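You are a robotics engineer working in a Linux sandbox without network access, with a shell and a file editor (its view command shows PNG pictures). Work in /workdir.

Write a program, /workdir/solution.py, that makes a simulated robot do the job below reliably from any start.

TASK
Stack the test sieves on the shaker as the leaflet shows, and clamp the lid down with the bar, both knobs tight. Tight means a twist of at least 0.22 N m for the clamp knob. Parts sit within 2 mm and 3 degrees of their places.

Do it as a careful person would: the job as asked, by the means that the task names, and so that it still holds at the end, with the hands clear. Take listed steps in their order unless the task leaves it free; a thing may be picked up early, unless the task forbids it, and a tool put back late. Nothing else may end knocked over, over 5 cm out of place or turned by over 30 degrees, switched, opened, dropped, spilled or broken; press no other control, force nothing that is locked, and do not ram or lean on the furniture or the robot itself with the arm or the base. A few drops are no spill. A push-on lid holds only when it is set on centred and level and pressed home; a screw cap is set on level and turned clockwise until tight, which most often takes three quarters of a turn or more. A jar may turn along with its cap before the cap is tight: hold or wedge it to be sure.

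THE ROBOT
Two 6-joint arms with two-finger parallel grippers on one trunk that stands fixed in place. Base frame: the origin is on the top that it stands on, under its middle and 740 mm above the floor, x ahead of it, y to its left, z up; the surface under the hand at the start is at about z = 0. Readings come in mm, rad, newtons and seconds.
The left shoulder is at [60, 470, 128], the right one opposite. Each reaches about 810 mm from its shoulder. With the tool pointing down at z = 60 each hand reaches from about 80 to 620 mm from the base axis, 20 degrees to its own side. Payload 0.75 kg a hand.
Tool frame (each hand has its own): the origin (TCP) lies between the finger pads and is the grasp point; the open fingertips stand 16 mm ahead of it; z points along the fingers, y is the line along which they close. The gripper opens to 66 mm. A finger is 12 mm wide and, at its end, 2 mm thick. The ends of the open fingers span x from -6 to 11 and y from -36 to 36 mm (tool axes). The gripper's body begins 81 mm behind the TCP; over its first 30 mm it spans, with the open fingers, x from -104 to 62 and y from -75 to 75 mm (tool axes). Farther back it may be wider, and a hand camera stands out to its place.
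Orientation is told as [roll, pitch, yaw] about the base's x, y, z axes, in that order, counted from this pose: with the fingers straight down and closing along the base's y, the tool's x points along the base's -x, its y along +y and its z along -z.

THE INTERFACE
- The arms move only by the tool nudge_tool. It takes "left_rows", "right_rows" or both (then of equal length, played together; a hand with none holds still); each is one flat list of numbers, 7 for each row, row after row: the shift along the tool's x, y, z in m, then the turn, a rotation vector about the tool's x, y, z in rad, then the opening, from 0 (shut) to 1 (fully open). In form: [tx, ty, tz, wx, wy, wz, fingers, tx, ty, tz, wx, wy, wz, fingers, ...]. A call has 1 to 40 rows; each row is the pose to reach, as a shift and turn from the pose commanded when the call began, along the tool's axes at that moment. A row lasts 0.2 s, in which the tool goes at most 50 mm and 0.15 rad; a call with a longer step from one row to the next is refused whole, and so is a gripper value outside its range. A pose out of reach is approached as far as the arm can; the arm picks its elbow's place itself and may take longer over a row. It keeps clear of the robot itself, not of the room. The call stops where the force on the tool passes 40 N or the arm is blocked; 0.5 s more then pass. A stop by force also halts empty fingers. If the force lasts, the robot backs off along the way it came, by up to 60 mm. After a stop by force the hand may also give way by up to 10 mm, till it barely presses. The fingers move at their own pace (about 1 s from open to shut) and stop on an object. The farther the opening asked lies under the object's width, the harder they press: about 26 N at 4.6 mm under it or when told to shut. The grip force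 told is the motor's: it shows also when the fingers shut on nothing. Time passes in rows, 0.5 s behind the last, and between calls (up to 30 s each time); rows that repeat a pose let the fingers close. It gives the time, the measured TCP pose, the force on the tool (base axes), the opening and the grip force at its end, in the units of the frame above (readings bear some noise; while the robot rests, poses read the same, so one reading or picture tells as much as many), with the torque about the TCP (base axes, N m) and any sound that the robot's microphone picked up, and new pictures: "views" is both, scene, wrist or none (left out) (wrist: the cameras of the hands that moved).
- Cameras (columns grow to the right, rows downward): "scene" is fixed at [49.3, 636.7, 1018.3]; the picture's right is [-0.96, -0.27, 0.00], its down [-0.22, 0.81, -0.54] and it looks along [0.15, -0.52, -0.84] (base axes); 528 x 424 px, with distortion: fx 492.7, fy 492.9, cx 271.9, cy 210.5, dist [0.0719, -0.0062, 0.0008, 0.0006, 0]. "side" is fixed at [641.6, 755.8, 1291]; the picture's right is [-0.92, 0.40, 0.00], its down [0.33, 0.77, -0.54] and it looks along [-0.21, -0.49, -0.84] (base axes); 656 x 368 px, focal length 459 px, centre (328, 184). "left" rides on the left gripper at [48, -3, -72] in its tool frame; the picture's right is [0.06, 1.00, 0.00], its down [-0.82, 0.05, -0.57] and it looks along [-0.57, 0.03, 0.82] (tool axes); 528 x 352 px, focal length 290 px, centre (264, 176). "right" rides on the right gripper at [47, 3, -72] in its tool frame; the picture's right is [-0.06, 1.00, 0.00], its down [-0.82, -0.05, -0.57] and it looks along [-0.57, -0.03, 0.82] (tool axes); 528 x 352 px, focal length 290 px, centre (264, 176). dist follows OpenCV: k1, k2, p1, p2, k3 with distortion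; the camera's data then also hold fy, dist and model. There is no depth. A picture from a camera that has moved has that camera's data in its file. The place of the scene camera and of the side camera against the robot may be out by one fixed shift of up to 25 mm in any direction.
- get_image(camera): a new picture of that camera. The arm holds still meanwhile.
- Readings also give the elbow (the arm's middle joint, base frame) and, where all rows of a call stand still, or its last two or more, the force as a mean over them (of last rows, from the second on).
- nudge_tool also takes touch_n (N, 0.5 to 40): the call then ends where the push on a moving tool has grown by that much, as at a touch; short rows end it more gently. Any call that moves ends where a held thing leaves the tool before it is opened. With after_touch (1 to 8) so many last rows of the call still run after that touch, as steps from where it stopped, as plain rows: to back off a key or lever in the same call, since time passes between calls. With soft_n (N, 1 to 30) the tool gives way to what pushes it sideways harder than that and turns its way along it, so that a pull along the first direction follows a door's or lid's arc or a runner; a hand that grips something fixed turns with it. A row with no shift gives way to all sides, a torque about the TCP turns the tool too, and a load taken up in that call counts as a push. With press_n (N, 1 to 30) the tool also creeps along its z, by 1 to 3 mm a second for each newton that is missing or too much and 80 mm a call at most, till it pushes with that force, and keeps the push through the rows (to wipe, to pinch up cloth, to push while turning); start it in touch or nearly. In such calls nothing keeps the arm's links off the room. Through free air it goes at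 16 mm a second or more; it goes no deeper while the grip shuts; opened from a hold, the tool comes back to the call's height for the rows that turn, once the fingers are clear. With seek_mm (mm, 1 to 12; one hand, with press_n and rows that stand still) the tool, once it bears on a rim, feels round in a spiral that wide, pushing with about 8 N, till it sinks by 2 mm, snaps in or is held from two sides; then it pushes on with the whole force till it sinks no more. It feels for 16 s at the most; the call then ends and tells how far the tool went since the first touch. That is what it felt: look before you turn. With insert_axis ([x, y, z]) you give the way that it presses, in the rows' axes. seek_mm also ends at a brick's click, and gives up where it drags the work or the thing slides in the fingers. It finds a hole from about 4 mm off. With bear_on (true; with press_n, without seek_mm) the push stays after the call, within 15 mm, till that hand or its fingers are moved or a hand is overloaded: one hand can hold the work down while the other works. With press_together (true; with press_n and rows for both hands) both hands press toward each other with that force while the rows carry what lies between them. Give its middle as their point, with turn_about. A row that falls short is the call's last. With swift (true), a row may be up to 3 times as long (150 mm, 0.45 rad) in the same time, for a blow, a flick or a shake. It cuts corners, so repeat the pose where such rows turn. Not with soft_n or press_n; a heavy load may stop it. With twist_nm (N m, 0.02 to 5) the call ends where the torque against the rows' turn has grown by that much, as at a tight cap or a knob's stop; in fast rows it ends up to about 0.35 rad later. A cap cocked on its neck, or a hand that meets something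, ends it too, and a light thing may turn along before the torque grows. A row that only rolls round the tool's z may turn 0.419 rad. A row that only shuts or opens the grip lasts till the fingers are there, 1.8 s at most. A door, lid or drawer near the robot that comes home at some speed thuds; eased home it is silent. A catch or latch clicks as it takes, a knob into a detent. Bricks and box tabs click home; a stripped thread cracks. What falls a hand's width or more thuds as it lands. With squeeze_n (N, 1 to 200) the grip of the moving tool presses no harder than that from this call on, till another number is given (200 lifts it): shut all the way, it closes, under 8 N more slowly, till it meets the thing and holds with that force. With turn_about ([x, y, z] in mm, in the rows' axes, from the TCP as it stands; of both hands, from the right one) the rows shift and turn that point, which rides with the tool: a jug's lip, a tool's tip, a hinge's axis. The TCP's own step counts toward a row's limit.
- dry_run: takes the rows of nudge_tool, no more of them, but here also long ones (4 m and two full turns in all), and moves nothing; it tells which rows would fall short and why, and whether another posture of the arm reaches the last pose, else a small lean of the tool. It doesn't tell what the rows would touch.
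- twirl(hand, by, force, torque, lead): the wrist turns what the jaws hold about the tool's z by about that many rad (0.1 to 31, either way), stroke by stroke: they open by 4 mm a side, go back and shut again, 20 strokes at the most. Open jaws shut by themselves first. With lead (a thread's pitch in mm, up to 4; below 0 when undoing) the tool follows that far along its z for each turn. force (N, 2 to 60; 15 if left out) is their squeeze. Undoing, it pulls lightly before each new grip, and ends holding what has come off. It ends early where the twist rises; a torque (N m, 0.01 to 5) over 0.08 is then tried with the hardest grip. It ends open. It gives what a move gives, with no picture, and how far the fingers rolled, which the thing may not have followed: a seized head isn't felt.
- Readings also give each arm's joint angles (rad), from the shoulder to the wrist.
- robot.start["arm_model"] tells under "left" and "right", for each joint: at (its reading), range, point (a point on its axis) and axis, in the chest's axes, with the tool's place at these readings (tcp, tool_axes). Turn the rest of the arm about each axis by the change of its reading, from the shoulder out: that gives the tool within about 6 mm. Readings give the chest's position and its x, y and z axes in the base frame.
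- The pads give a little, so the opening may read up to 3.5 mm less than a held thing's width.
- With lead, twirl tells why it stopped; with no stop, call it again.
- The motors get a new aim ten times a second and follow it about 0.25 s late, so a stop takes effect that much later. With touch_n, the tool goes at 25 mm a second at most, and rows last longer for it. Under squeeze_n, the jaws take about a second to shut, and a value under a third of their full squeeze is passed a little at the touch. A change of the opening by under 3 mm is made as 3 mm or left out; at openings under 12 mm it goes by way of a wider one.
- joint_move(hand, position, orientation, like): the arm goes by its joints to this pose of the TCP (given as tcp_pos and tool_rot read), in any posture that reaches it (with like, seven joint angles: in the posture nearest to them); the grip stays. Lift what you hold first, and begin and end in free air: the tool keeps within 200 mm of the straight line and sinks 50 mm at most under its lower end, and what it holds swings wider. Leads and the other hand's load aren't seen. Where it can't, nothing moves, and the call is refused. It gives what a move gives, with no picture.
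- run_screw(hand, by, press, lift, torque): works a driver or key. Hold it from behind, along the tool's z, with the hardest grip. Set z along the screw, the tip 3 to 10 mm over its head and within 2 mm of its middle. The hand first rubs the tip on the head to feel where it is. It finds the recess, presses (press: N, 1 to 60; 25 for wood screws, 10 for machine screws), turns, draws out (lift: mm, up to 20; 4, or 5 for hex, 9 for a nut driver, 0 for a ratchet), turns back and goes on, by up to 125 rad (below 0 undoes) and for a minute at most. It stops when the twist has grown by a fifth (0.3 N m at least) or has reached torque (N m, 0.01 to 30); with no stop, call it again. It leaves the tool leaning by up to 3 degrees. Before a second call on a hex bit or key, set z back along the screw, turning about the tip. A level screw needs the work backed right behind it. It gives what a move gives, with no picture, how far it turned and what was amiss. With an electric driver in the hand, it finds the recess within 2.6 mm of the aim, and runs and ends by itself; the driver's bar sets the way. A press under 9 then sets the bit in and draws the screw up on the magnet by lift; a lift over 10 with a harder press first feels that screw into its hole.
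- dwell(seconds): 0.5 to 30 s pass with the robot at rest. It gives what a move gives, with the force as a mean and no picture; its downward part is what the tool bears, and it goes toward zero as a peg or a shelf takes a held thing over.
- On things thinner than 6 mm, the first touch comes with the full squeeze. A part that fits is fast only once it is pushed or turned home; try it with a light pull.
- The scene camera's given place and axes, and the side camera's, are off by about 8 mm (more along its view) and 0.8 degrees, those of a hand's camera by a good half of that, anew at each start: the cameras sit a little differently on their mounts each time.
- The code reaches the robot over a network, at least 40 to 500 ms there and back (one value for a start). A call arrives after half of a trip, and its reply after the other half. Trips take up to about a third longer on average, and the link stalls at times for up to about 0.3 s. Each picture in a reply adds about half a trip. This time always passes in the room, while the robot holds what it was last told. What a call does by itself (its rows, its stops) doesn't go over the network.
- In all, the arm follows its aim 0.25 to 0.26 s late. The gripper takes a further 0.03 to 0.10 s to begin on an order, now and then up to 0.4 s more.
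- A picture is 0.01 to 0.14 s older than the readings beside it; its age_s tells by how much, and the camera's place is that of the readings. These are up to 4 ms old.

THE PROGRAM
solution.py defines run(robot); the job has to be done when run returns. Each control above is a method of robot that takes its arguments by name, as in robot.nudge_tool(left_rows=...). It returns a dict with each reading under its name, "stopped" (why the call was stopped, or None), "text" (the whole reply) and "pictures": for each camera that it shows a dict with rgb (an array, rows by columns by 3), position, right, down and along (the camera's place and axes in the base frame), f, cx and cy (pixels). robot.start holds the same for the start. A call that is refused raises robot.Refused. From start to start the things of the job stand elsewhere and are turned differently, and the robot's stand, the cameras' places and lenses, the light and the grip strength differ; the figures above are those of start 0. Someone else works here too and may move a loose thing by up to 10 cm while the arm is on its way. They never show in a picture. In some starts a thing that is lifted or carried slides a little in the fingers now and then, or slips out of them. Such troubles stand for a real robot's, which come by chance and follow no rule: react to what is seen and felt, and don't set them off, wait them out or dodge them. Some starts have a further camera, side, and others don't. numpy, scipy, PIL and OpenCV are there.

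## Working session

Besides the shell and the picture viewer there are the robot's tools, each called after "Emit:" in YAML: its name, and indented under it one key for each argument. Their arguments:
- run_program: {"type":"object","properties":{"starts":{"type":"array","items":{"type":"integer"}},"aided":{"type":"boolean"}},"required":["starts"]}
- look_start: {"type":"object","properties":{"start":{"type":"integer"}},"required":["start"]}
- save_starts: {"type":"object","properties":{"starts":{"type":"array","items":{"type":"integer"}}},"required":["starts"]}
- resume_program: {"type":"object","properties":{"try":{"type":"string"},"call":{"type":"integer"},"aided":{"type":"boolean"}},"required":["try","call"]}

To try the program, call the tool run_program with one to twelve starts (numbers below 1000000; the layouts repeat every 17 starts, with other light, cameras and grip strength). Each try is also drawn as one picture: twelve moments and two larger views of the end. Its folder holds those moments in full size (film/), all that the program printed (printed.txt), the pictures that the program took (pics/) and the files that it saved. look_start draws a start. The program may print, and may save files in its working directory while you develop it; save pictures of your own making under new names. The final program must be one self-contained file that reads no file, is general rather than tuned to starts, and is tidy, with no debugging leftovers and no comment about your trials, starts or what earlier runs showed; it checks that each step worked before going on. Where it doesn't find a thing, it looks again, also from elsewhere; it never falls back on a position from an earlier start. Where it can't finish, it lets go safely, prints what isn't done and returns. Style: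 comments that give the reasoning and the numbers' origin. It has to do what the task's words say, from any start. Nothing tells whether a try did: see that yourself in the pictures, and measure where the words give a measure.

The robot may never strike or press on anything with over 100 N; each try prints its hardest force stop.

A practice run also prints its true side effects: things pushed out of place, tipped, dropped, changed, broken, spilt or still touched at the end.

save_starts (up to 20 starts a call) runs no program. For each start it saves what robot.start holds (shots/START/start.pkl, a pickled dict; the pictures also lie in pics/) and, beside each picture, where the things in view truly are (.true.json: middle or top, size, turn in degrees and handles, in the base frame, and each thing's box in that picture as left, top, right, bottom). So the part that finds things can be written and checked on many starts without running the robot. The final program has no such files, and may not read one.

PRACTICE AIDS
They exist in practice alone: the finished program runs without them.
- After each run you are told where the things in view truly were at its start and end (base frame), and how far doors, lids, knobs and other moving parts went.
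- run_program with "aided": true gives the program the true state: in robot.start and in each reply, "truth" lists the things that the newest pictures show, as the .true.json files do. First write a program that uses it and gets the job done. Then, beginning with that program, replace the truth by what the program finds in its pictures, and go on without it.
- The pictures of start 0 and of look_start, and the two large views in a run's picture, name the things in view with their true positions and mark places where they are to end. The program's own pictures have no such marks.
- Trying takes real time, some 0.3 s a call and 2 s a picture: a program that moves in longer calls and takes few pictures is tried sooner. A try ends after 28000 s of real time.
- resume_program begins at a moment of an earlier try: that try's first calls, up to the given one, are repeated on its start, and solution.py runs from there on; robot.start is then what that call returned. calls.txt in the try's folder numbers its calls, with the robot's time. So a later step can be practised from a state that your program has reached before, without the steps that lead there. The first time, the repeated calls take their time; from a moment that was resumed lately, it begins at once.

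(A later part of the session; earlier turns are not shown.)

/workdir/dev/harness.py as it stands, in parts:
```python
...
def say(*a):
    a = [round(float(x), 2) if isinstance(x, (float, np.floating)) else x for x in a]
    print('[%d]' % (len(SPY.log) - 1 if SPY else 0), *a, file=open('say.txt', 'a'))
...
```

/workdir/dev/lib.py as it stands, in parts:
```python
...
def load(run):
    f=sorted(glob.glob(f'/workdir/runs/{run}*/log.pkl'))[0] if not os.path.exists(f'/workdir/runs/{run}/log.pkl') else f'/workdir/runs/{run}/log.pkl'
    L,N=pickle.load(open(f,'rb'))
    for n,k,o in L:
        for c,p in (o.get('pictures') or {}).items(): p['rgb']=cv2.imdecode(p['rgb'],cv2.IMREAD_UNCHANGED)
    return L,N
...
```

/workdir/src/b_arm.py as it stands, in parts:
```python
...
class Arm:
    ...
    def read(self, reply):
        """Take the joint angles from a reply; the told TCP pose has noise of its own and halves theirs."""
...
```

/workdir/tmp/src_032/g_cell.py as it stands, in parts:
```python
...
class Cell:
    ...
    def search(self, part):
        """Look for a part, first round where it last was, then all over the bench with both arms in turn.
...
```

View /workdir/tmp/a.png

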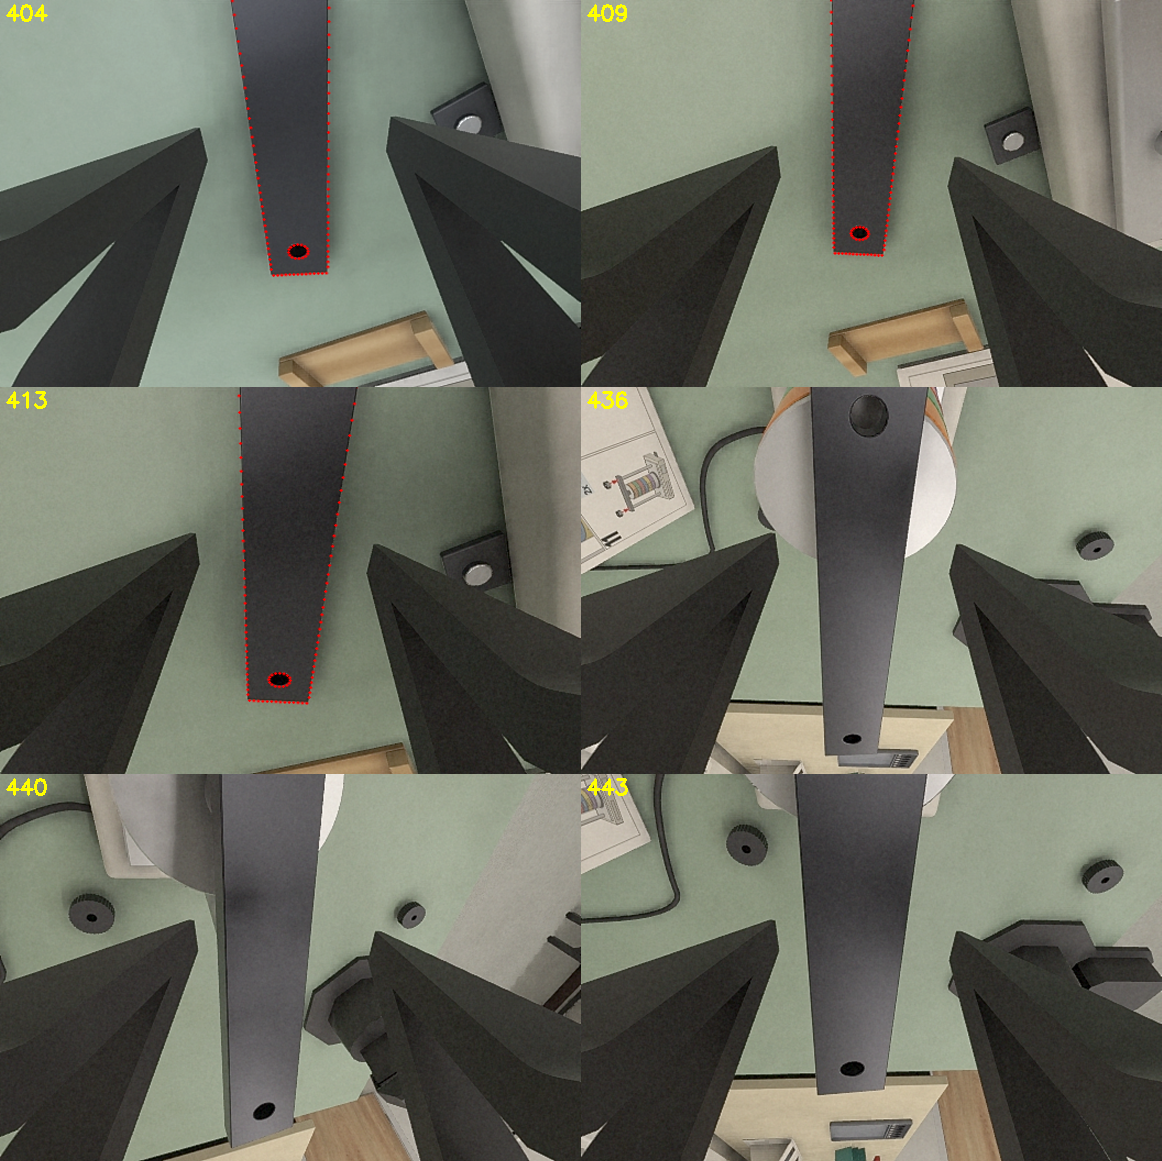

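```bash
cd /workdir && ls runs | tr '\n' ' '; echo; ls runs/037_start61/film | head -30; cat > tmp/q2.py <<'EOF'
import re,glob,collections,numpy as np
S=collections.defaultdict(list)
for d in sorted(glob.glob('/workdir/runs/03[2-9]*')):
    try: lines=open(d+'/say.txt').read().splitlines()
    except: continue
    cur=None
    for l in lines:
        m=re.search(r'PLAN (\w+)',l)
        if m: cur=m.group(1)
        m=re.search(r'  hold .*share ([\d.]+)',l)
        if m and cur: S['sieve' if cur in 'purple yellow blue red green orange'.split() else cur].append((float(m.group(1)),d[-11:],l[:6]))
for k,v in S.items():
    a=np.array([x[0] for x in v]); print(k,len(a),np.percentile(a,[0,1,5,25,50]),sorted(v)[:6])
EOF
python tmp/q2.py; python - <<'EOF'
import pickle,glob
for f in sorted(glob.glob('/workdir/runs/0[23]*/log.pkl')):
    L,N=pickle.load(open(f,'rb'))
    t=[o['truth'] for n,k,o in L if o.get('truth')]
    if t: print(f,len(L),len(t)); last=t[-1]
print(last[:3])
EOF
```

```text
002_start16 003_start0 004_start0 005_start0 005_start14 006_start0 007_start0 008_start0 009_start0 010_start0 011_start0 011_start4 012_start1 012_start10 012_start11 012_start13 012_start16 012_start2 012_start3 012_start5 012_start6 012_start7 012_start8 012_start9 013_start0 014_start0 014_start6 015_start0 015_start2 015_start6 015_start9 016_start0 017_start0 018_start0 019_start0 020_start0 021_start0 021_start2 021_start4 021_start9 022_start0 023_start1 023_start3 023_start4 023_start5 023_start6 023_start7 023_start8 023_start9 024_start10 024_start11 024_start12 024_start13 024_start3 024_start6 024_start8 024_start9 025_start0 026_start19 026_start20 026_start25 026_start26 026_start27 026_start31 026_start32 026_start33 027_start17 027_start18 027_start21 027_start22 027_start25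 027_start26 027_start31 027_start32 028_start34 028_start35 028_start36 028_start37 028_start38 028_start39 028_start40 028_start41 028_start42 028_start43 028_start44 028_start45 029_start32 030_start32 031_start32 032_start46 032_start47 032_start48 032_start49 032_start50 032_start54 033_start48 034_start48 035_start51 035_start52 035_start53 035_start55 035_start56 035_start65 036_start56 037_start57 037_start58 037_start59 037_start60 037_start61 037_start62 
00_0s.png
01_60s.png
02_106s.png
03_197s.png
04_284s.png
05_447s.png
06_615s.png
07_891s.png
08_1043s.png
09_1288s.png
10_1514s.png
11_1784s.png
pan 54 [0.69   0.7006 0.7565 0.81   0.85  ] [(0.69, '035_start51', '[92]  '), (0.71, '037_start61', '[98]  '), (0.75, '035_start53', '[102] '), (0.76, '035_start51', '[97]  '), (0.77, '032_start46', '[101] '), (0.78, '032_start49', '[103] ')]
sieve 343 [0.55  0.58  0.631 0.7   0.74 ] [(0.55, '035_start53', '[163] '), (0.57, '032_start54', '[271] '), (0.57, '035_start53', '[221] '), (0.58, '035_start52', '[164] '), (0.58, '035_start52', '[213] '), (0.59, '032_start54', '[179] ')]
lid 72 [0.71   0.7171 0.72   0.8    0.88  ] [(0.71, '037_start61', '[359] '), (0.72, '032_start50', '[286] '), (0.72, '032_start54', '[317] '), (0.72, '037_start61', '[345] '), (0.72, '037_start61', '[352] '), (0.72, '037_start61', '[375] ')]
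bar 55 [0.65  0.65  0.947 0.995 1.   ] [(0.65, '037_start61', '[418] '), (0.65, '037_start61', '[423] '), (0.94, '037_start61', '[452] '), (0.95, '035_start55', '[298] '), (0.96, '032_start54', '[356] '), (0.96, '035_start55', '[306] ')]
knob 96 [0.63   0.6395 0.7275 0.79   0.845 ] [(0.63, '037_start62', '[394] '), (0.64, '037_start57', '[488] '), (0.7, '032_start54', '[399] '), (0.7, '032_start54', '[517] '), (0.72, '035_start52', '[312] '), (0.73, '032_start49', '[322] ')]
/workdir/runs/020_start0/log.pkl 10 10
/workdir/runs/021_start0/log.pkl 410 410
/workdir/runs/021_start2/log.pkl 396 396
/workdir/runs/021_start4/log.pkl 332 332
/workdir/runs/021_start9/log.pkl 251 251
/workdir/runs/022_start0/log.pkl 281 281
/workdir/runs/023_start1/log.pkl 644 644
/workdir/runs/023_start3/log.pkl 373 373
/workdir/runs/023_start4/log.pkl 532 532
/workdir/runs/023_start5/log.pkl 644 644
/workdir/runs/023_start6/log.pkl 395 395
/workdir/runs/023_start7/log.pkl 668 668
/workdir/runs/023_start8/log.pkl 380 380
/workdir/runs/023_start9/log.pkl 411 411
/workdir/runs/024_start10/log.pkl 99 99
/workdir/runs/024_start11/log.pkl 642 642
/workdir/runs/024_start12/log.pkl 565 565
/workdir/runs/024_start13/log.pkl 670 670
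/workdir/runs/024_start3/log.pkl 765 765
/workdir/runs/024_start6/log.pkl 775 775
/workdir/runs/024_start8/log.pkl 364 364
/workdir/runs/024_start9/log.pkl 579 579
/workdir/runs/025_start0/log.pkl 133 133
/workdir/runs/026_start19/log.pkl 666 666
/workdir/runs/026_start20/log.pkl 760 760
/workdir/runs/026_start25/log.pkl 486 486
/workdir/runs/026_start26/log.pkl 441 441
/workdir/runs/026_start27/log.pkl 730 730
/workdir/runs/026_start31/log.pkl 101 101
/workdir/runs/026_start32/log.pkl 302 302
/workdir/runs/026_start33/log.pkl 628 628
/workdir/runs/027_start17/log.pkl 693 693
/workdir/runs/027_start18/log.pkl 624 624
/workdir/runs/027_start21/log.pkl 661 661
/workdir/runs/027_start22/log.pkl 625 625
/workdir/runs/027_start25/log.pkl 617 617
/workdir/runs/027_start26/log.pkl 751 751
/workdir/runs/027_start31/log.pkl 623 623
/workdir/runs/027_start32/log.pkl 710 710
/workdir/runs/029_start32/log.pkl 182 182
/workdir/runs/030_start32/log.pkl 208 208
/workdir/runs/031_start32/log.pkl 46 46
/workdir/runs/033_start48/log.pkl 47 47
[{'name': 'sieve pan', 'centre': [328.0, 19.0, 56.0], 'size': [81.0, 81.0, 27.0], 'yaw': 47.0, 'tilt': 0, 'foot_top_z': [42.0, 69.0]}, {'name': 'test sieve', 'centre': [328.0, 19.0, 76.0], 'size': [81.0, 81.0, 27.0], 'yaw': -24.0, 'tilt': 0, 'foot_top_z': [62.0, 89.0]}, {'name': 'test sieve', 'centre': [328.0, 18.0, 96.0], 'size': [81.0, 81.0, 27.0], 'yaw': 67.0, 'tilt': 0, 'foot_top_z': [82.0, 109.0]}]
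```

```bash
cd /workdir && cat src/c_view.py src/d_shaker.py
```

```text
# ---------------------------------------------------------------- pictures

# What an edge is known by: any step; a darker inside; a darker or less green one, which no shadow has; or the inside's paint.
ANY, DARK, BLACK, COLOUR = range(4)
BENCH_GREEN = np.array([135.0, 150.0, 132.0])  # the bench's colour where the shaker's plate looks grey
# Corners of one finger in tool axes, y counted from its pad outward; carved from pictures by the other hand.
FINGER_HULL = np.array([[x, y, z] for z, ends, thick in ((16, (-3.5, 8), (0, 2)), (-25, (-15, 17), (1.5, 17)),
                                                    (-50, (-25, 25), (4, 25))) for x in ends for y in thick])


def sample(image, uv):
    """Bilinear values of an image at pixel places (rows, columns, 2)."""
    uv = uv.astype(np.float32)
    return cv2.remap(image, uv[..., 0], uv[..., 1], cv2.INTER_LINEAR, borderMode=cv2.BORDER_REPLICATE)


def disc(size):
    return cv2.getStructuringElement(cv2.MORPH_ELLIPSE, (size, size))


def ramp(value, zero, one):
    return np.clip((value - zero) / (one - zero), 0, 1)


class Tones:
    """How much (0 to 1) each pixel of a colour-balanced picture looks like bare bench, black, or bare metal and paper."""

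    def __init__(self, image):
        self.chroma = self.chroma_of(image)
        self.saturation, value = np.abs(self.chroma), image.mean(2) / BENCH_GREEN.mean()
        self.dark = ramp(value, 0.62, 0.42) * ramp(self.saturation, 0.45, 0.3)
        # Grey lies 0.13 from the bench's faint green, which takes a little smoothing to tell from grain.
        smooth = cv2.GaussianBlur(image, (0, 0), 1.0)
        off_green = np.abs(self.chroma_of(smooth) - self.chroma_of(BENCH_GREEN))
        # However deep a shadow, the bench in it keeps 13 % more green than blue; the black parts have less than blue.
        self.green = ramp((smooth[..., 1] + 5) / (smooth[..., 2] + 5), 0.96, 1.1)
        # Black plastic that mirrors a lamp turns grey, up to two thirds as light as the bench.
        self.black = np.maximum(self.dark, ramp(value, 0.85, 0.68) * ramp(self.saturation, 0.2, 0.1) * (1 - self.green))
        self.bare = ramp(off_green, 0.1, 0.06) * ramp(value, 0.4, 0.55) * ramp(value, 1.45, 1.3)
        self.pale = (1 - self.bare) * ramp(value, 0.48, 0.68) * ramp(self.saturation, 0.35, 0.25)

    @staticmethod
    def chroma_of(rgb):
        """Hue as the angle and saturation as the size of a complex number; the 15 calms black pixels."""
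        r, g, b = np.moveaxis(rgb, -1, 0)
        return (r - g + 0.577j * (r + g - 2 * b)) / ((r + g + b) / 3 + 15)

    def hued(self, hue, saturation):
        """How much each pixel looks like paint of this hue (degrees) and saturation, even if blurred or shaded."""
        off = np.abs(np.angle(self.chroma * np.exp(-1j * np.radians(hue)), deg=True))
        # Strong paints keep their hue within 3 degrees; weak ones are pulled about by what they blur into.
        slack = 9 / saturation ** 1.5
        return (ramp(off, 1.3 * slack, 0.7 * slack) * ramp(self.saturation, 0.38 * saturation, 0.7 * saturation)).astype(np.float32)


class View:
    """A picture from a hand's camera, placed by that arm's present calibration."""

    def __init__(self, arm, picture):
        self.arm, self.q, self.width = arm, arm.q.copy(), arm.width
        self.image = cv2.GaussianBlur(np.asarray(picture["rgb"], np.float32), (0, 0), 0.7)
        self.f = picture["f"]
        self.centre = np.array([picture["cx"], picture["cy"]]) - 0.5  # pixel centres lie on whole numbers
        self.free, self.overheads = self.beside_fingers(), {}

    @property
    def camera(self):
        return self.arm.pose_at(self.q) @ self.arm.camera_in_hand()

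    def pixels(self, points, camera=None):
        camera = camera or self.camera
        local = (points - camera.p) @ camera.R
        return np.where(local[..., 2:] > 5, local[..., :2] / np.maximum(local[..., 2:], 5) * self.f + self.centre, -1e4)

    def rays(self, uv):
        return unit(np.concatenate([(uv - self.centre) / self.f, np.ones(uv.shape[:-1] + (1,))], -1) @ self.camera.R.T)

    def on_plane(self, uv, height):
        eye, rays = self.camera.p, self.rays(uv)
        return eye + rays * ((height - eye[2]) / np.minimum(rays[..., 2], -1e-3))[..., None]

    def beside_fingers(self):
        """1 where the picture shows the room and not the fingers."""
        free = np.ones(self.image.shape[:2], np.uint8)
        free[[0, 1, -2, -1]] = free[:, [0, 1, -2, -1]] = 0
        for side in (-1, 1):
            corners = self.pixels((FINGER_HULL + [0, self.width / 2, 0]) * [1, side, 1], self.arm.camera_in_hand())
            cv2.fillConvexPoly(free, cv2.convexHull(np.int32(corners[corners[:, 0] > -1e4])), 0)
        # Until the camera's seat is calibrated, the outline may be some 4 mm off.
        return cv2.erode(free, np.ones((9, 9) if len(self.arm.sightings) > 3 else (25, 25), np.uint8))

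    @cached_property
    def tones(self):
        return Tones(self.image * (BENCH_GREEN / self.arm.bench_colour).astype(np.float32))

    def overhead(self, level):
        if level not in self.overheads:
            self.overheads[level] = Overhead(self, level)
        return self.overheads[level]

    def sees(self, uv):
        at = np.clip(np.rint(uv).astype(int), 0, np.array(self.free.shape[::-1]) - 1)
        return self.free[at[..., 1], at[..., 0]] > 0

    def mean_at(self, tone, points, unseen=0.0):
        """The mean of a tone over those of the points that the picture shows, if it shows a third of them."""
        uv = self.pixels(points)
        seen = self.sees(uv)
        return float(sample(tone, uv[None])[0, seen].mean()) if seen.mean() > 0.33 else unseen

    def edges_near(self, uv, normals, cues, reach, likeness):
        """Along each normal, the offset (pixels) and strength of the best edge of the wanted sort."""
        offsets = np.arange(-reach - 2, reach + 2.01, 0.5)
        line = uv[:, None] + offsets[:, None] * normals[:, None]
        across = (normals[:, ::-1] * [-1, 1])[:, None]
        profile = sum(sample(self.image, line + k * across) for k in (-1, 0, 1)) / 3
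        step = profile[:, 4:-2] - profile[:, 2:-4]
        strength = np.linalg.norm(step, axis=2)
        darker = (cues == DARK) | (cues == BLACK)
        strength[darker] = step[darker].sum(2) / np.sqrt(3)
        black = cues == BLACK
        if black.any():
            green, at, out = sample(self.tones.green, line[black]), line[black, 3:-3], normals[black, None]
            strength[black] *= 1 - 0.95 * sample(self.tones.green, at - 3 * out)
            # Against a deep shadow, only the colour changes.
            strength[black] += 12 * (green[:, 6:] - green[:, :-6]).clip(0) * sample(self.tones.dark, at + 1.5 * out)
        if likeness is not None:
            like = sample(likeness, line)
            strength[cues == COLOUR] *= np.clip(1.5 * (like[:, :-6] - like[:, 6:]), 0, 1)[cues == COLOUR]
        offsets = offsets[3:-3]
        mid = strength[:, 1:-1]
        peaks = mid * (mid >= strength[:, :-2]) * (mid >= strength[:, 2:])
        # The root keeps a strong edge farther off from outbidding a fair one close by.
        best = (np.sqrt(np.maximum(peaks, 0)) * np.exp(-0.5 * (offsets[1:-1] / reach) ** 2)).argmax(1)
        rows = np.arange(len(uv))
        a, b, c = (strength[rows, best + k] for k in range(3))
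        return offsets[best + 1] + np.clip(0.25 * (a - c) / np.minimum(a - 2 * b + c, -1e-6), -0.25, 0.25), peaks[rows, best]


class Edges:
    """Points on a thing's edges in its own frame: place, direction, the way out of the thing, and cue."""

    def __init__(self, *runs):
        runs = [run for run in runs if len(run[0])]
        self.points, self.along, self.out = (
            np.vstack([np.broadcast_to(np.asarray(run[k], float), run[0].shape) for run in runs]) for k in range(3))
        self.cues = np.concatenate([np.full(len(run[0]), run[3]) for run in runs])
        self.first_run = len(runs[0][0])


class Fit:
    """A shape's pose as found in a picture, and how well the picture bears it out."""

    def __init__(self, pose, information, matched, visible, total, score):
        self.pose, self.information, self.matched, self.score = pose, information, matched, score
        self.share, self.in_view = matched / max(visible, 1), visible / total


def best_of(fits):
    return max(fits, key=lambda fit: fit.score)


def fit_shape(view, shape, guess, spread, reaches=(6, 4, 3, 2), likeness=None, start=None):
    """Move a shape from its guessed pose until its edges lie on the picture's.

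    shape(eye) gives the Edges seen from a place in the shape's frame; spread is the guess's
    uncertainty (3 shifts, 3 turns, or a covariance); each pass looks for edges within the next of reaches (pixels).
    """
    camera, pose = view.camera, start or guess
    prior = np.linalg.inv(np.diag(np.square(spread)) if np.ndim(spread) == 1 else spread)
    for reach in reaches:
        edges = shape(pose.inverse()(camera.p[None])[0])
        points = pose(edges.points)
        uv = view.pixels(points, camera)
        normals = unit(view.pixels(points + 0.1 * edges.along @ pose.R.T, camera) - uv)[:, ::-1] * [1, -1]
        outward = view.pixels(points + 0.1 * edges.out @ pose.R.T, camera) - uv
        normals *= np.where((normals * outward).sum(1) < 0, -1, 1)[:, None]
        seen = view.sees(uv)
        if seen.sum() < 8:
            return Fit(guess, np.zeros((6, 6)), 0, 0, 1, 0.0)
        uv, normals, own = uv[seen], normals[seen], edges.points[seen]
        offset, strength = view.edges_near(uv, normals, edges.cues[seen], reach, likeness)
        found = uv + offset[:, None] * normals
        trust = np.clip((strength - 2.5) / 6, 0, 1)  # steps under 2.5 grey levels are the camera's grain
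        for _ in range(4):
            points = pose(own)
            local = (points - camera.p) @ camera.R
            miss = ((local[:, :2] / local[:, 2:] * view.f + view.centre - found) * normals).sum(1)
            slope = np.c_[normals, -(normals * local[:, :2]).sum(1) / local[:, 2]] * view.f / local[:, 2:] @ camera.R.T
            jacobian = np.c_[slope, np.cross(points - pose.p, slope)]
            # Cauchy weights.  Neighbouring points err alike, so each counts as 1 px, not its true 0.3.
            weight = trust / (1 + (miss / (0.25 * reach)) ** 2)
            information = jacobian.T @ (jacobian * weight[:, None])
            pose = pose.moved(-np.linalg.solve(information + prior,
                                               jacobian.T @ (weight * miss) + prior @ pose.minus(guess)))
    score = (trust * np.exp(-0.5 * (miss / 0.6) ** 2)).sum()
    return Fit(pose, information, int(((np.abs(miss) < 1) & (trust > 0.3)).sum()), len(miss), len(seen), score)


def circle(radius, height, count=72, centre=(0, 0)):
    """Points, tangents and outward directions round a level circle."""
    angle = np.linspace(0, 2 * np.pi, count, endpoint=False) + 0.02
    out = np.c_[np.cos(angle), np.sin(angle), np.zeros(count)]
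    return out * radius + [*centre, height], np.cross(UP, out), out


def drum_outline(eye, radius, low, high, cue, count=72, centre=(0, 0)):
    """The outline of an upright drum: its foot where the wall faces the eye, its top elsewhere."""
    points, along, out = circle(radius, high, count, centre)
    points[out @ (eye - [*centre, 0]) > radius, 2] = low
    return points, along, out, cue


def bore_outline(eye, radius, low, high, cue, count=72):
    """The outline of the floor seen down an upright bore."""
    points, along, out = circle(radius, high, count)
    points[out @ eye < radius, 2] = low
    # Keep what is seen through both ends of the bore.
    keep = np.ones(count, bool)
    for height in (low, high):
        through = eye + (points - eye) * ((height - eye[2]) / (points[:, 2] - eye[2]))[:, None]
        keep &= np.hypot(through[:, 0], through[:, 1]) < radius + 0.05
    return points[keep], along[keep], -out[keep], cue


# ---------------------------------------------------------------- the shaker
# Its sizes (mm) are from a fit to hand-camera pictures from all sides.  Its frame, in which
# all the work is planned, lies on the bench under the ring's middle, y along the posts.

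PLATE_Z, PLATE_HALF = 42.0, (55.0, 94.0)
RING_OUTER, RING_INNER, RING_TOP = 44.5, 37.2, 48.3
POST_Y, POST_RADIUS, POST_SHOULDER = 78.0, 6.9, 208.0
STUD_RADIUS, STUD_TOP = 3.8, 228.0
BODY_HALF = (72.0, 112.0)


def shaker_edges(eye, posts=True):
    """The empty shaker's edges that no post hides from the eye."""
    runs = [drum_outline(eye, RING_OUTER, PLATE_Z, RING_TOP, DARK, 60),
            bore_outline(eye, RING_INNER, PLATE_Z, RING_TOP, DARK, 60)]
    span = np.linspace(-0.92, 0.92, 18)[:, None]
    for side in (-1, 1):
        for axis in (0, 1):
            out, along = side * np.eye(3)[axis], np.eye(3)[1 - axis]
            points = out * PLATE_HALF[axis] + span * along * PLATE_HALF[1 - axis] + PLATE_Z * UP
            # Where the plate's flank shows, it is darker than the top and has a second edge at its foot.
            flank = out @ eye > PLATE_HALF[axis]
            runs.append((points, along, -out, DARK) if flank else (points, along, out, ANY))
        foot = np.array([0, side * POST_Y, 0])
        toward = (eye - foot) * [1, 1, 0]
        distance = np.linalg.norm(toward)
        if not posts or distance < 20:
            continue
        toward /= distance
        across = np.cross(UP, toward)
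        for radius, heights in ((POST_RADIUS, np.linspace(PLATE_Z + 20, POST_SHOULDER - 5, 20)),
                                (STUD_RADIUS, np.linspace(POST_SHOULDER + 8, STUD_TOP - 3, 3))):
            for edge in (-1, 1):
                out = toward * radius / distance + edge * across * np.sqrt(1 - (radius / distance) ** 2)
                runs.append((foot + radius * out + heights[:, None] * UP, UP, out, ANY))
    edges = Edges(*runs)
    hidden = np.any([behind_column(eye, edges.points, (0, y), POST_RADIUS + 1.5, STUD_TOP + 3)
                     for y in (-POST_Y, POST_Y)], 0)
    return Edges(*((edges.points[keep], edges.along[keep], edges.out[keep], cue)
                   for cue in (ANY, DARK) for keep in [~hidden & (edges.cues == cue)]))


def behind_column(eye, points, centre, radius, top):
    """Which of the points an upright column hides from the eye; points on the column itself are left out."""
    start, ray = points[:, :2] - centre, eye - points
    a, b = (ray[:, :2] ** 2).sum(1) + 1e-9, (ray[:, :2] * start).sum(1)
    c = (start ** 2).sum(1) - radius ** 2
    entry = (-b - np.sqrt(np.maximum(b * b - a * c, 0))) / a
    return (b * b > a * c) & (entry > 0) & (entry < 1) & (points[:, 2] + entry * ray[:, 2] < top)


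def ring_candidates(view, middle, half, count):
    """Pixels where a black ring may lie on a bright plate, within half (mm) of middle; the best first."""
    cell = 2.0
    grid = flat_grid(middle, half, cell, RING_TOP - 2)
    uv = view.pixels(grid)
    seen = view.sees(uv).astype(np.float32)
    brightest = sample(view.image.max(2), uv)
    darkest = sample(view.image.min(2), uv)
    # Before calibration the ring's image may be 4 mm out of round, so take the darkest within that.
    ring = disc_mean(cv2.erode(brightest, np.ones((5, 5), np.uint8)), seen, 39 / cell, 43 / cell)
    plate = np.minimum(disc_mean(darkest, seen, 0, 28 / cell), disc_mean(darkest, seen, 50 / cell, 54 / cell))
    score = np.nan_to_num((plate - ring) / (plate + 20), nan=-1)
    return [uv[at] for at in peaks_of(score, 0.25, 30 / cell)[:count]]


def flat_grid(middle, half, cell, height):
    """Points of a level square grid, indexed [x, y]."""
    steps = np.arange(-half, half + 1e-6, cell)
    x, y = np.meshgrid(middle[0] + steps, middle[1] + steps, indexing="ij")
    return np.dstack([x, y, np.full(x.shape, height)])


def masked_mean(image, seen, kernel, least=0.7):
    """The mean of an image under a kernel, over what is seen; NaN where too little is."""
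    kernel = kernel.astype(np.float32) / kernel.sum()
    cover = cv2.filter2D(seen, -1, kernel, borderType=cv2.BORDER_CONSTANT)
    total = cv2.filter2D(image * seen, -1, kernel, borderType=cv2.BORDER_CONSTANT)
    return np.where(cover > least, total / np.maximum(cover, 1e-3), np.nan)


def disc_mean(image, seen, inner, outer, least=0.7):
    steps = np.arange(-int(outer), int(outer) + 1)
    radius = np.hypot(*np.meshgrid(steps, steps))
    return masked_mean(image, seen, (radius >= inner) & (radius <= outer), least)


def peaks_of(score, least, apart):
    """Indices of a map's highest places that score at least least and lie apart; the best first."""
    score, found = score.copy(), []
    rows, columns = np.indices(score.shape)
    while score.max() >= least:
        at = np.unravel_index(score.argmax(), score.shape)
        found.append(at)
        score[np.hypot(rows - at[0], columns - at[1]) < apart] = -np.inf
    return found


def find_shaker(view, half, yaws):
    """The shaker's pose in a picture whose camera may be placed some degrees wrong, or None."""
    eye, best = view.camera.p, None
    spread = [40, 40, 15, 0.08, 0.08, 0.15]
    for uv in ring_candidates(view, (0, 0), half, 3):
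        ring = view.on_plane(uv, RING_TOP - 2)
        # The ring fixes the place; the plate then gives the yaw, and the posts the lean.
        flat = best_of(fit_shape(view, lambda e: shaker_edges(e, posts=False), Pose(ring * [1, 1, 0], turn(2, yaw)),
                                 spread, (9, 7, 5, 3, 2)) for yaw in yaws)
        if flat.share < 0.5:
            continue
        pivot = flat.pose(np.array([[0, 0, PLATE_Z]]))[0]
        sideways = unit(np.cross(UP, pivot - eye))
        for lean in np.radians([[0, 0], [2, 0], [-2, 0], [0, 2], [0, -2]]):
            R = from_rotvec(lean[0] * sideways + lean[1] * np.cross(sideways, UP)) @ flat.pose.R
            fit = fit_shape(view, shaker_edges, flat.pose, spread, (5, 4, 3, 2, 2), start=Pose(pivot - PLATE_Z * R[:, 2], R))
            if best is None or fit.score > best.score:
                best = fit
    return best if best and best.share > 0.65 and best.matched > 120 else None


class Sighting:
    """The shaker's pose relative to a hand's camera in one picture, with its weight."""

    def __init__(self, view, fit):
        self.view = view
        self.take(fit)

    def take(self, fit):
        camera = self.view.camera
        self.in_camera = camera.inverse() @ fit.pose
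        # Held against close-ups, fits from this far off come out 0.3 % too near.
        self.in_camera = self.in_camera.shifted(0.003 * self.in_camera.p)
        # The readings' own noise (0.2 mm, 0.7 mrad at the camera) adds to the fit's.
        lever = np.eye(6)
        lever[:3, 3:] = np.cross(fit.pose.p - camera.p, np.eye(3))
        noise = lever @ np.diag([0.2] * 3 + [0.0007] * 3) ** 2 @ lever.T
        vague = np.diag([1e-4] * 3 + [1.0] * 3)
        covariance = np.linalg.inv(fit.information + vague) + noise
        # Kept in the shaker's own axes, so that it outlasts changes of the calibration.
        axes = np.kron(np.eye(2), fit.pose.R)
        self.whiten = np.linalg.inv(np.linalg.cholesky(axes.T @ covariance @ axes))


def recalibrate(arm, passes=1):
    """Fit the arm's calibration so that all its sightings put the shaker at the origin.

    Between passes each picture is fitted anew from where the others place it, which gets it off wrong edges.
    """
    q = np.array([s.view.q for s in arm.sightings])
    centre = np.zeros(21)
    centre[BASE] = arm.calibration[BASE] * [1, 1, 0, 0, 0, 1]
    for index in range(passes):
        if index:
            for s in arm.sightings:
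                s.take(fit_shape(s.view, shaker_edges, Pose(), [5, 5, 5, 0.02, 0.02, 0.02], (3, 2, 1.5)))
        seen = Pose([s.in_camera.p for s in arm.sightings], [s.in_camera.R for s in arm.sightings])
        whiten = np.array([s.whiten for s in arm.sightings])

        def misfit(calibration):
            shaker = arm.pose_at(q, calibration) @ arm.camera_in_hand(calibration) @ seen
            each = np.einsum("nij,nj->ni", whiten, shaker.minus(Pose()))
            # A picture that disagrees with the rest by over 4 sigma counts for less and less.
            size = (each ** 2).sum(1, keepdims=True) / 16 + 1e-9
            return np.r_[(each * np.sqrt(np.log1p(size) / size)).ravel(), (calibration - centre) / CALIBRATION_SPREAD]

        arm.calibration = least_squares(misfit, arm.calibration, x_scale=np.minimum(CALIBRATION_SPREAD, 10), max_nfev=40).x
```

```bash
cd /workdir && cat > tmp/q3.py <<'EOF'
import pickle,glob,re,numpy as np
np.set_printoptions(precision=1,suppress=True,linewidth=200)
for f in sorted(glob.glob('/workdir/runs/02[3467]*/log.pkl')):
    L,N=pickle.load(open(f,'rb'))
    say=open(f[:-7]+'say.txt').read()
    m=re.findall(r'\[(\d+)\]   inspect lid \[(.*?)\]',say)
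    if not m: continue
    i=int(m[-1][0]); r=np.array(m[-1][1].split(),float)
    def lid(j):
        for n,k,o in L[j::-1]:
            for t in o.get('truth') or []:
                if t['name'].endswith('lid'): return np.array(t['centre'])
    sh=[t for n,k,o in L for t in (o.get('truth') or []) if 'shaker' in t['name']]
    if lid(i)[2]<190: continue
    s=np.array(sh[0]['centre'])
    arm=[k['arm'] for t,j,k in N if t=='fit' and j==i][0]
    print(f[14:-8],arm,'read',r[:3],'true',(lid(i)-s)[:2],'end',(lid(len(L)-1)-s)[:2], 'yaw',sh[0]['yaw'])
print(sh[0])
EOF
python tmp/q3.py
```

```text
Traceback (most recent call last):
  File "/workdir/tmp/q3.py", line 15, in <module>
    s=np.array(sh[0]['centre'])
               ~~^^^
IndexError: list index out of range
```

```bash
cd /workdir && python - <<'EOF'
import pickle
L,N=pickle.load(open('/workdir/runs/027_start17/log.pkl','rb'))
seen={}
for n,k,o in L:
    for t in o.get('truth') or []: seen[t['name']]=t
for t in seen.values(): print(t)
EOF
```

```text
{'name': 'sieve pan', 'centre': [328.0, 21.0, 56.0], 'size': [81.0, 81.0, 27.0], 'yaw': -141.0, 'tilt': 0, 'foot_top_z': [42.0, 69.0]}
{'name': 'test sieve', 'centre': [327.0, 20.0, 176.0], 'size': [81.0, 81.0, 27.0], 'yaw': 165.0, 'tilt': 0, 'foot_top_z': [162.0, 189.0]}
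{'name': 'sieve lid', 'centre': [327.0, 19.0, 195.0], 'size': [80.0, 80.0, 26.0], 'yaw': -180.0, 'tilt': 0, 'foot_top_z': [182.0, 208.0]}
{'name': 'clamp bar', 'centre': [328.0, 19.0, 214.0], 'size': [190.0, 30.0, 12.0], 'yaw': 90.0, 'tilt': 0, 'foot_top_z': [208.0, 220.0]}
{'name': 'clamp knob', 'centre': [328.0, 98.0, 230.0], 'size': [36.0, 36.0, 20.0], 'yaw': 60.0, 'tilt': 0, 'foot_top_z': [220.0, 240.0]}
{'name': 'bar rest', 'centre': [429.0, -215.0, 7.0], 'size': [112.0, 50.0, 14.0], 'yaw': -105.0, 'tilt': 0, 'foot_top_z': [0.0, 14.0]}
{'name': 'leaflet', 'centre': [662.0, 28.0, 133.0], 'size': [420.0, 193.0, 265.0], 'yaw': -93.0, 'tilt': 0, 'foot_top_z': [0.0, 265.0]}
{'name': 'sealed pellet jar', 'centre': [658.0, -540.0, 63.0], 'size': [78.0, 78.0, 125.0], 'yaw': -85.0, 'tilt': 0, 'foot_top_z': [0.0, 125.0]}
```

```bash
cd /workdir && cat > tmp/q3.py <<'EOF'
import pickle,glob,re,numpy as np
np.set_printoptions(precision=1,suppress=True,linewidth=200)
for f in sorted(glob.glob('/workdir/runs/02[3467]*/log.pkl')):
    L,N=pickle.load(open(f,'rb'))
    say=open(f[:-7]+'say.txt').read()
    m=re.findall(r'\[(\d+)\]   inspect lid \[(.*?)\]',say)
    if not m: continue
    i=int(m[-1][0]); r=np.array(m[-1][1].split(),float)
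    def lid(j):
        for n,k,o in L[j::-1]:
            for t in o.get('truth') or []:
                if t['name'].endswith('lid'): return np.array(t['centre'])
    kn={tuple(t['centre'][:2]) for n,k,o in L[-30:] for t in (o.get('truth') or []) if 'knob' in t['name'] and abs(t['centre'][2]-230)<1}
    kn|={tuple(t['centre'][:2]) for n,k,o in L for t in (o.get('truth') or []) if 'knob' in t['name'] and abs(t['centre'][2]-230)<1}
    if lid(i)[2]<190 or len(kn)<2: continue
    kn=np.array(list(kn)); s=(kn[kn[:,1]>kn[:,1].mean()].mean(0)+kn[kn[:,1]<kn[:,1].mean()].mean(0))/2
    arm=[k['arm'] for t,j,k in N if t=='fit' and j==i][0]
    print(f[14:-8],arm,'read',r[:3],'true',(lid(i)[:2]-s),'end',(lid(len(L)-1)[:2]-s),s)
EOF
python tmp/q3.py
```

```text
023_start1 right read [-1.1 -1.  -1.8] true [-1. -1.] end [-1. -1.] [328. -30.]
023_start5 right read [ 0.1 -0.   0. ] true [0. 0.] end [0. 0.] [328.  20.]
023_start7 left read [ 0. -0. -1.] true [0. 0.] end [0. 0.] [328. 120.]
024_start11 right read [ 0.2  0.9 -0.7] true [-1.  0.] end [-1.  0.] [278. 120.]
024_start12 right read [-0.1 -0.6 -1.2] true [0. 0.] end [0. 0.] [328.  20.]
024_start13 left read [-0.8  1.1 -1.2] true [-1.  1.] end [-1.  1.] [328. 120.]
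024_start3 left read [ 0.2 -0.6 -0.5] true [ 0. -1.] end [ 0. -1.] [328. 120.]
024_start6 left read [-0.2  0.2 -0.5] true [0. 0.] end [0. 0.] [328. 120.]
026_start19 right read [-0.2 -0.6 -0.2] true [0. 0.] end [0. 0.] [328.  20.]
026_start20 left read [-0.1 -0.  -0.9] true [0. 0.] end [0. 0.] [328. 120.]
026_start27 left read [-0.9  0.1 -1.2] true [0. 0.] end [0. 0.] [328. 120.]
026_start33 left read [ 0.2  0.8 -0.4] true [0. 0.] end [0. 0.] [328. 120.]
027_start17 right read [-1.1 -1.2 -0.5] true [-1. -1.] end [-1. -1.] [328.  20.]
027_start18 right read [-1.1 -1.4 -1.1] true [-1. -1.] end [-1. -1.] [328. -30.]
027_start21 right read [-0.2  0.2 -1.8] true [0. 0.] end [0. 0.] [328. -80.]
027_start22 right read [ 0.2 -0.1 -0.3] true [0. 1.] end [0. 1.] [328.  20.]
027_start25 right read [ 0.1 -0.7  0.9] true [0. 0.] end [0. 0.] [278. -30.]
027_start26 left read [-0.8 -1.2 -0.8] true [-1. -2.] end [-1. -2.] [328. 120.]
027_start31 right read [-0.6 -0.1 -1.4] true [0. 1.] end [0. 1.] [328.  20.]
027_start32 right read [-0.2  0.4 -1.7] true [0. 1.] end [0. 1.] [328. -30.]
```

```bash
cd /workdir && cat src/b_arm.py | sed -n 95,259p; cat dev/e12.py; grep -h "checkpoint set the lid\|checkpoint lay\|inspect lid" runs/037_start{57,58,62}/say.txt runs/035_start5{1,2}/say.txt; grep -A0 " off \[" runs/037_start62/say.txt | tail -8
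```

```text
        self.bias = np.zeros(6)  # added to the aims, for what the joints have lately missed
        self.aim = self.aim_for(self.q)  # the joint angles that stand commanded
        self.shunned = []  # postures that it lately failed to get to, or to work from
        self.held, self.hold = None, None  # the Part in the fingers, and its pose in the tool's frame

    # -- where it is

    def told_pose(self, reply):
        return Pose(reply[self.name + "_tcp_pos"], hand_axes(*reply[self.name + "_tool_rot"][::-1]))

    def read(self, reply):
        """Take the joint angles from a reply; the told TCP pose has noise of its own and halves theirs."""
        q = np.array(reply[self.name + "_joint angles"])[JOINTS]
        weight = np.array([5.0] * 3 + [1300.0] * 3)  # 0.2 mm and 0.75 mrad of noise
        system = np.vstack([self.chain.jacobian(q) * weight[:, None], 1400 * np.eye(6)])
        gap = self.told_pose(reply).minus(self.chain.forward(q)) * weight
        self.q = q + np.linalg.lstsq(system, np.r_[gap, np.zeros(6)], rcond=None)[0]
        self.width = reply[self.name + "_width"]
        self.reply = reply

    def joint_error(self, q, calibration):
        """True minus read joint angles."""
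        return calibration[ZERO] + calibration[GIVE] @ np.eye(6)[PITCHES] * self.chain.overhang(q)

    def base(self, calibration=None):
        return Pose().moved((self.calibration if calibration is None else calibration)[BASE])

    def pose_at(self, q, calibration=None):
        calibration = self.calibration if calibration is None else calibration
        return self.base(calibration) @ self.chain.forward(q + self.joint_error(q, calibration))

    def camera_in_hand(self, calibration=None):
        return self.mount.moved((self.calibration if calibration is None else calibration)[MOUNT])

    def angles_for(self, pose):
        true = self.chain.inverse(self.base().inverse() @ pose)
        return true - self.joint_error(true - self.calibration[ZERO], self.calibration)

    @property
    def pose(self):
        return self.pose_at(self.q)

    @property
    def shoulder(self):
        return self.base()(self.chain.shoulder[None])[0]

    # -- moving

    def send(self, aims, **options):
        """Command the joint aims one after the other.  Returns why they were cut short, or None."""
        aims = np.vstack([self.aim, aims])
        poses = self.chain.forward(aims)
        steps = poses[1:].minus(poses[:-1])
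        # A row may go 50 mm and 0.15 rad: split what is longer.
        pieces = 1 + np.maximum(np.linalg.norm(steps[:, :3], axis=1) / 42, np.linalg.norm(steps[:, 3:], axis=1) / 0.135)
        aims = np.vstack([np.linspace(a, b, int(n) + 1)[1:] for a, b, n in zip(aims, aims[1:], pieces)])
        while len(aims):
            poses = self.chain.forward(self.aim).inverse() @ self.chain.forward(aims)
            turns = Rotation.from_matrix(poses.R)
            # A call's turns must stay under half a circle, or they would run the other way round.
            count = min(40, int(np.argmax(np.r_[turns.magnitude() > 2.8, True])))
            rows = np.c_[poses.p / 1000, turns.as_rotvec(), np.full(len(aims), self.opening / FULL_OPENING)]
            try:
                reply = self.robot.nudge_tool(**{self.name + "_rows": rows[:count].ravel().tolist()}, **options)
            except self.robot.Refused as refusal:
                return "refused: %s" % refusal
            self.read(reply)
            self.aim, aims = aims[count - 1], aims[count:]
            trouble = reply["stopped"] or next((reply[key] for key in reply if "out of reach" in key), None)
            if trouble:  # after a stop, the controller aims at where the arm is, give or take 2 degrees
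                self.aim, self.bias = self.q.copy(), np.zeros(6)
            if self.held and not self.opening and ("left the tool" in str(trouble) or not self.grips(self.held)):
                part, self.held = self.held, None
                part.lose(self.pose @ self.hold, askew=True)
                raise Setback("the %s slipped out of the fingers" % part.name)
            if trouble:
                return trouble
        return None

    def grips(self, part):
        """Whether the shut fingers stand as far apart as the part is thick, give or take what the pads yield."""
        return max(0.7, part.thickness - 6) < self.width < part.thickness + 4

    def aim_for(self, q, way=0):
        """What has to be commanded for the joints to get to q, each moving this way (-1 to 1)."""
        weights = np.array([np.ones(6), self.chain.overhang(q)])
        return q + self.bias + (weights * (DROOP + way * DEAD_BAND)).sum(0)

    def follow(self, path, rest=2, learn=True, **options):
        """Run through the joint angles of path, each joint aimed one dead band ahead of its motion.

        With learn, the way is through free air, so that what is missed at its end is droop or friction.
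        """
        if np.isnan(path).any():
            return "out of reach"
        aims, last, way, idle = [], self.q, np.zeros(6), np.zeros(6)
        for q in [*path] + [path[-1]] * (rest + 1):
            # Left aimed ahead for more rows than rest, a joint would creep on; aimed at the middle of its band, it stands.
            idle = (idle + 1) * (np.abs(q - last) < np.radians(0.005))
            way = np.clip(way + (q - last) / np.radians(0.2), -1, 1) * (idle <= rest)
            aims.append(self.aim_for(q, way))
            last = q
        trouble = self.send(np.array(aims), **options)
        if learn and not trouble:
            self.bias += 0.4 * np.clip(last - self.q, -0.02, 0.02)
            # Rows are relative, so a bias that lasts means that something else stands commanded than was thought.
            self.aim, self.bias = self.aim - 0.25 * self.bias, 0.75 * self.bias
        return trouble

    def eased(self, angles_along, pace):
        """Joint angles, one set a row, along a curve over 0..1: gentle at both ends, at most pace mm a row."""
        poses = self.chain.forward(angles_along(np.linspace(0, 1, 13)))
        steps = poses[1:].minus(poses[:-1])
        rows = 12 * max(np.linalg.norm(steps[:, :3], axis=1).max() / pace,
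                        np.linalg.norm(steps[:, 3:], axis=1).max() / ROW_RAD)
        speed = np.ones(int(np.ceil(rows)) + 2)
        speed[0] = speed[-1] = 0.35
        speed[1] = speed[-2] = 0.7
        return angles_along(np.cumsum(speed) / speed.sum())

    def swing(self, q, pace=ROW_MM):
        """Go to the joint angles q, all joints in step."""
        first = self.q
        return self.follow(self.eased(lambda t: first + t[:, None] * (q - first), pace))

    def slide(self, pose, pace=10.0, **options):
        """Go to the pose in a straight line."""
        first = self.pose
        twist = pose.minus(first)

        def along(t):
            q = self.angles_for(Pose(first.p + t[:, None] * twist[:3], from_rotvec(t[:, None] * twist[3:]) @ first.R))
            # A stretched arm may start just outside what the model reaches: go by the joints there.
            return np.where(np.isnan(q), self.q + t[:, None] * (self.angles_for(pose) - self.q), q)

        if self.chain.slack(self.angles_for(pose)) <= 0:
            return "out of reach"
        return self.follow(self.eased(along, pace), **options)

    def settle(self, pose, within=0.5, tries=6, pace=10.0):
        """Slide to the pose and correct until it is met.  True if it is.

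        Height gets three times the tolerance: it is the coarsest axis, and contact ends a descent anyway.
        """
        for _ in range(tries):
            if self.slide(pose, pace):
                return False
            miss = self.pose.minus(pose)
            if max(np.hypot(*miss[:2]), abs(miss[2]) / 3, 50 * np.linalg.norm(miss[3:])) < within:
                return True
        return False

    def grip(self, opening, **options):
        """Set the fingers' opening (mm); a row that does only that lasts until they are there."""
        self.opening = opening
        return self.send(np.array([self.aim] * 3), **options)

    def look(self):
        return View(self, self.robot.get_image(camera=self.name)["pictures"][self.name])


def told_camera(picture):
    axes = np.array([picture["right"], picture["down"], picture["along"]]).T
    return Pose(picture["position"], Rotation.from_matrix(axes).as_matrix())

def run(robot):
    job = restore('/workdir/runs/035_start56/ckpt_454.z'); JOB.append(job)
    for a in job.arms: a.read(robot.start)
    job.clamp(-POST_Y)
    job.retighten(); job.withdraw()
[271]   inspect lid [ 0.1   1.63  0.35 -0.59 -0.67  0.  ] share 1.0 scores 100.36 98.81
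[297]   inspect lid [ 0.22  0.19 -1.61  0.63  0.46 -0.  ] share 0.89 scores 95.47 91.57
[297] checkpoint set the lid on 297
[343] checkpoint lay the bar over the lid 343
[317]   inspect lid [ 0.23 -0.01  0.09 -0.7  -0.67  0.  ] share 1.0 scores 96.31 95.0
[341]   inspect lid [-0.66  0.49 -1.19  0.66  0.11 -0.  ] share 0.91 scores 96.24 94.27
[341] checkpoint set the lid on 341
[390] checkpoint lay the bar over the lid 390
[331]   inspect lid [ 0.45  0.88  0.2  -0.34  0.27  0.  ] share 0.96 scores 78.91 78.46
[331] checkpoint set the lid on 331
[380] checkpoint lay the bar over the lid 380
[287]   inspect lid [ 0.35  0.15 -0.19 -0.77  0.05  0.  ] share 0.99 scores 93.82 93.15
[287] checkpoint set the lid on 287
[311] checkpoint lay the bar over the lid 311
[276]   inspect lid [-0.15  0.18 -1.01 -1.25  0.29  0.  ] share 0.95 scores 94.89 90.41
[276] checkpoint set the lid on 276
[302] checkpoint lay the bar over the lid 302
--
[253]     off [0.56 0.5  1.16]
--
[276]     off [ 0.36 -0.2   0.74]
--
[300]     off [-0.54  0.04  0.76]
--
[328]     off [0.22 0.81 0.51]
```

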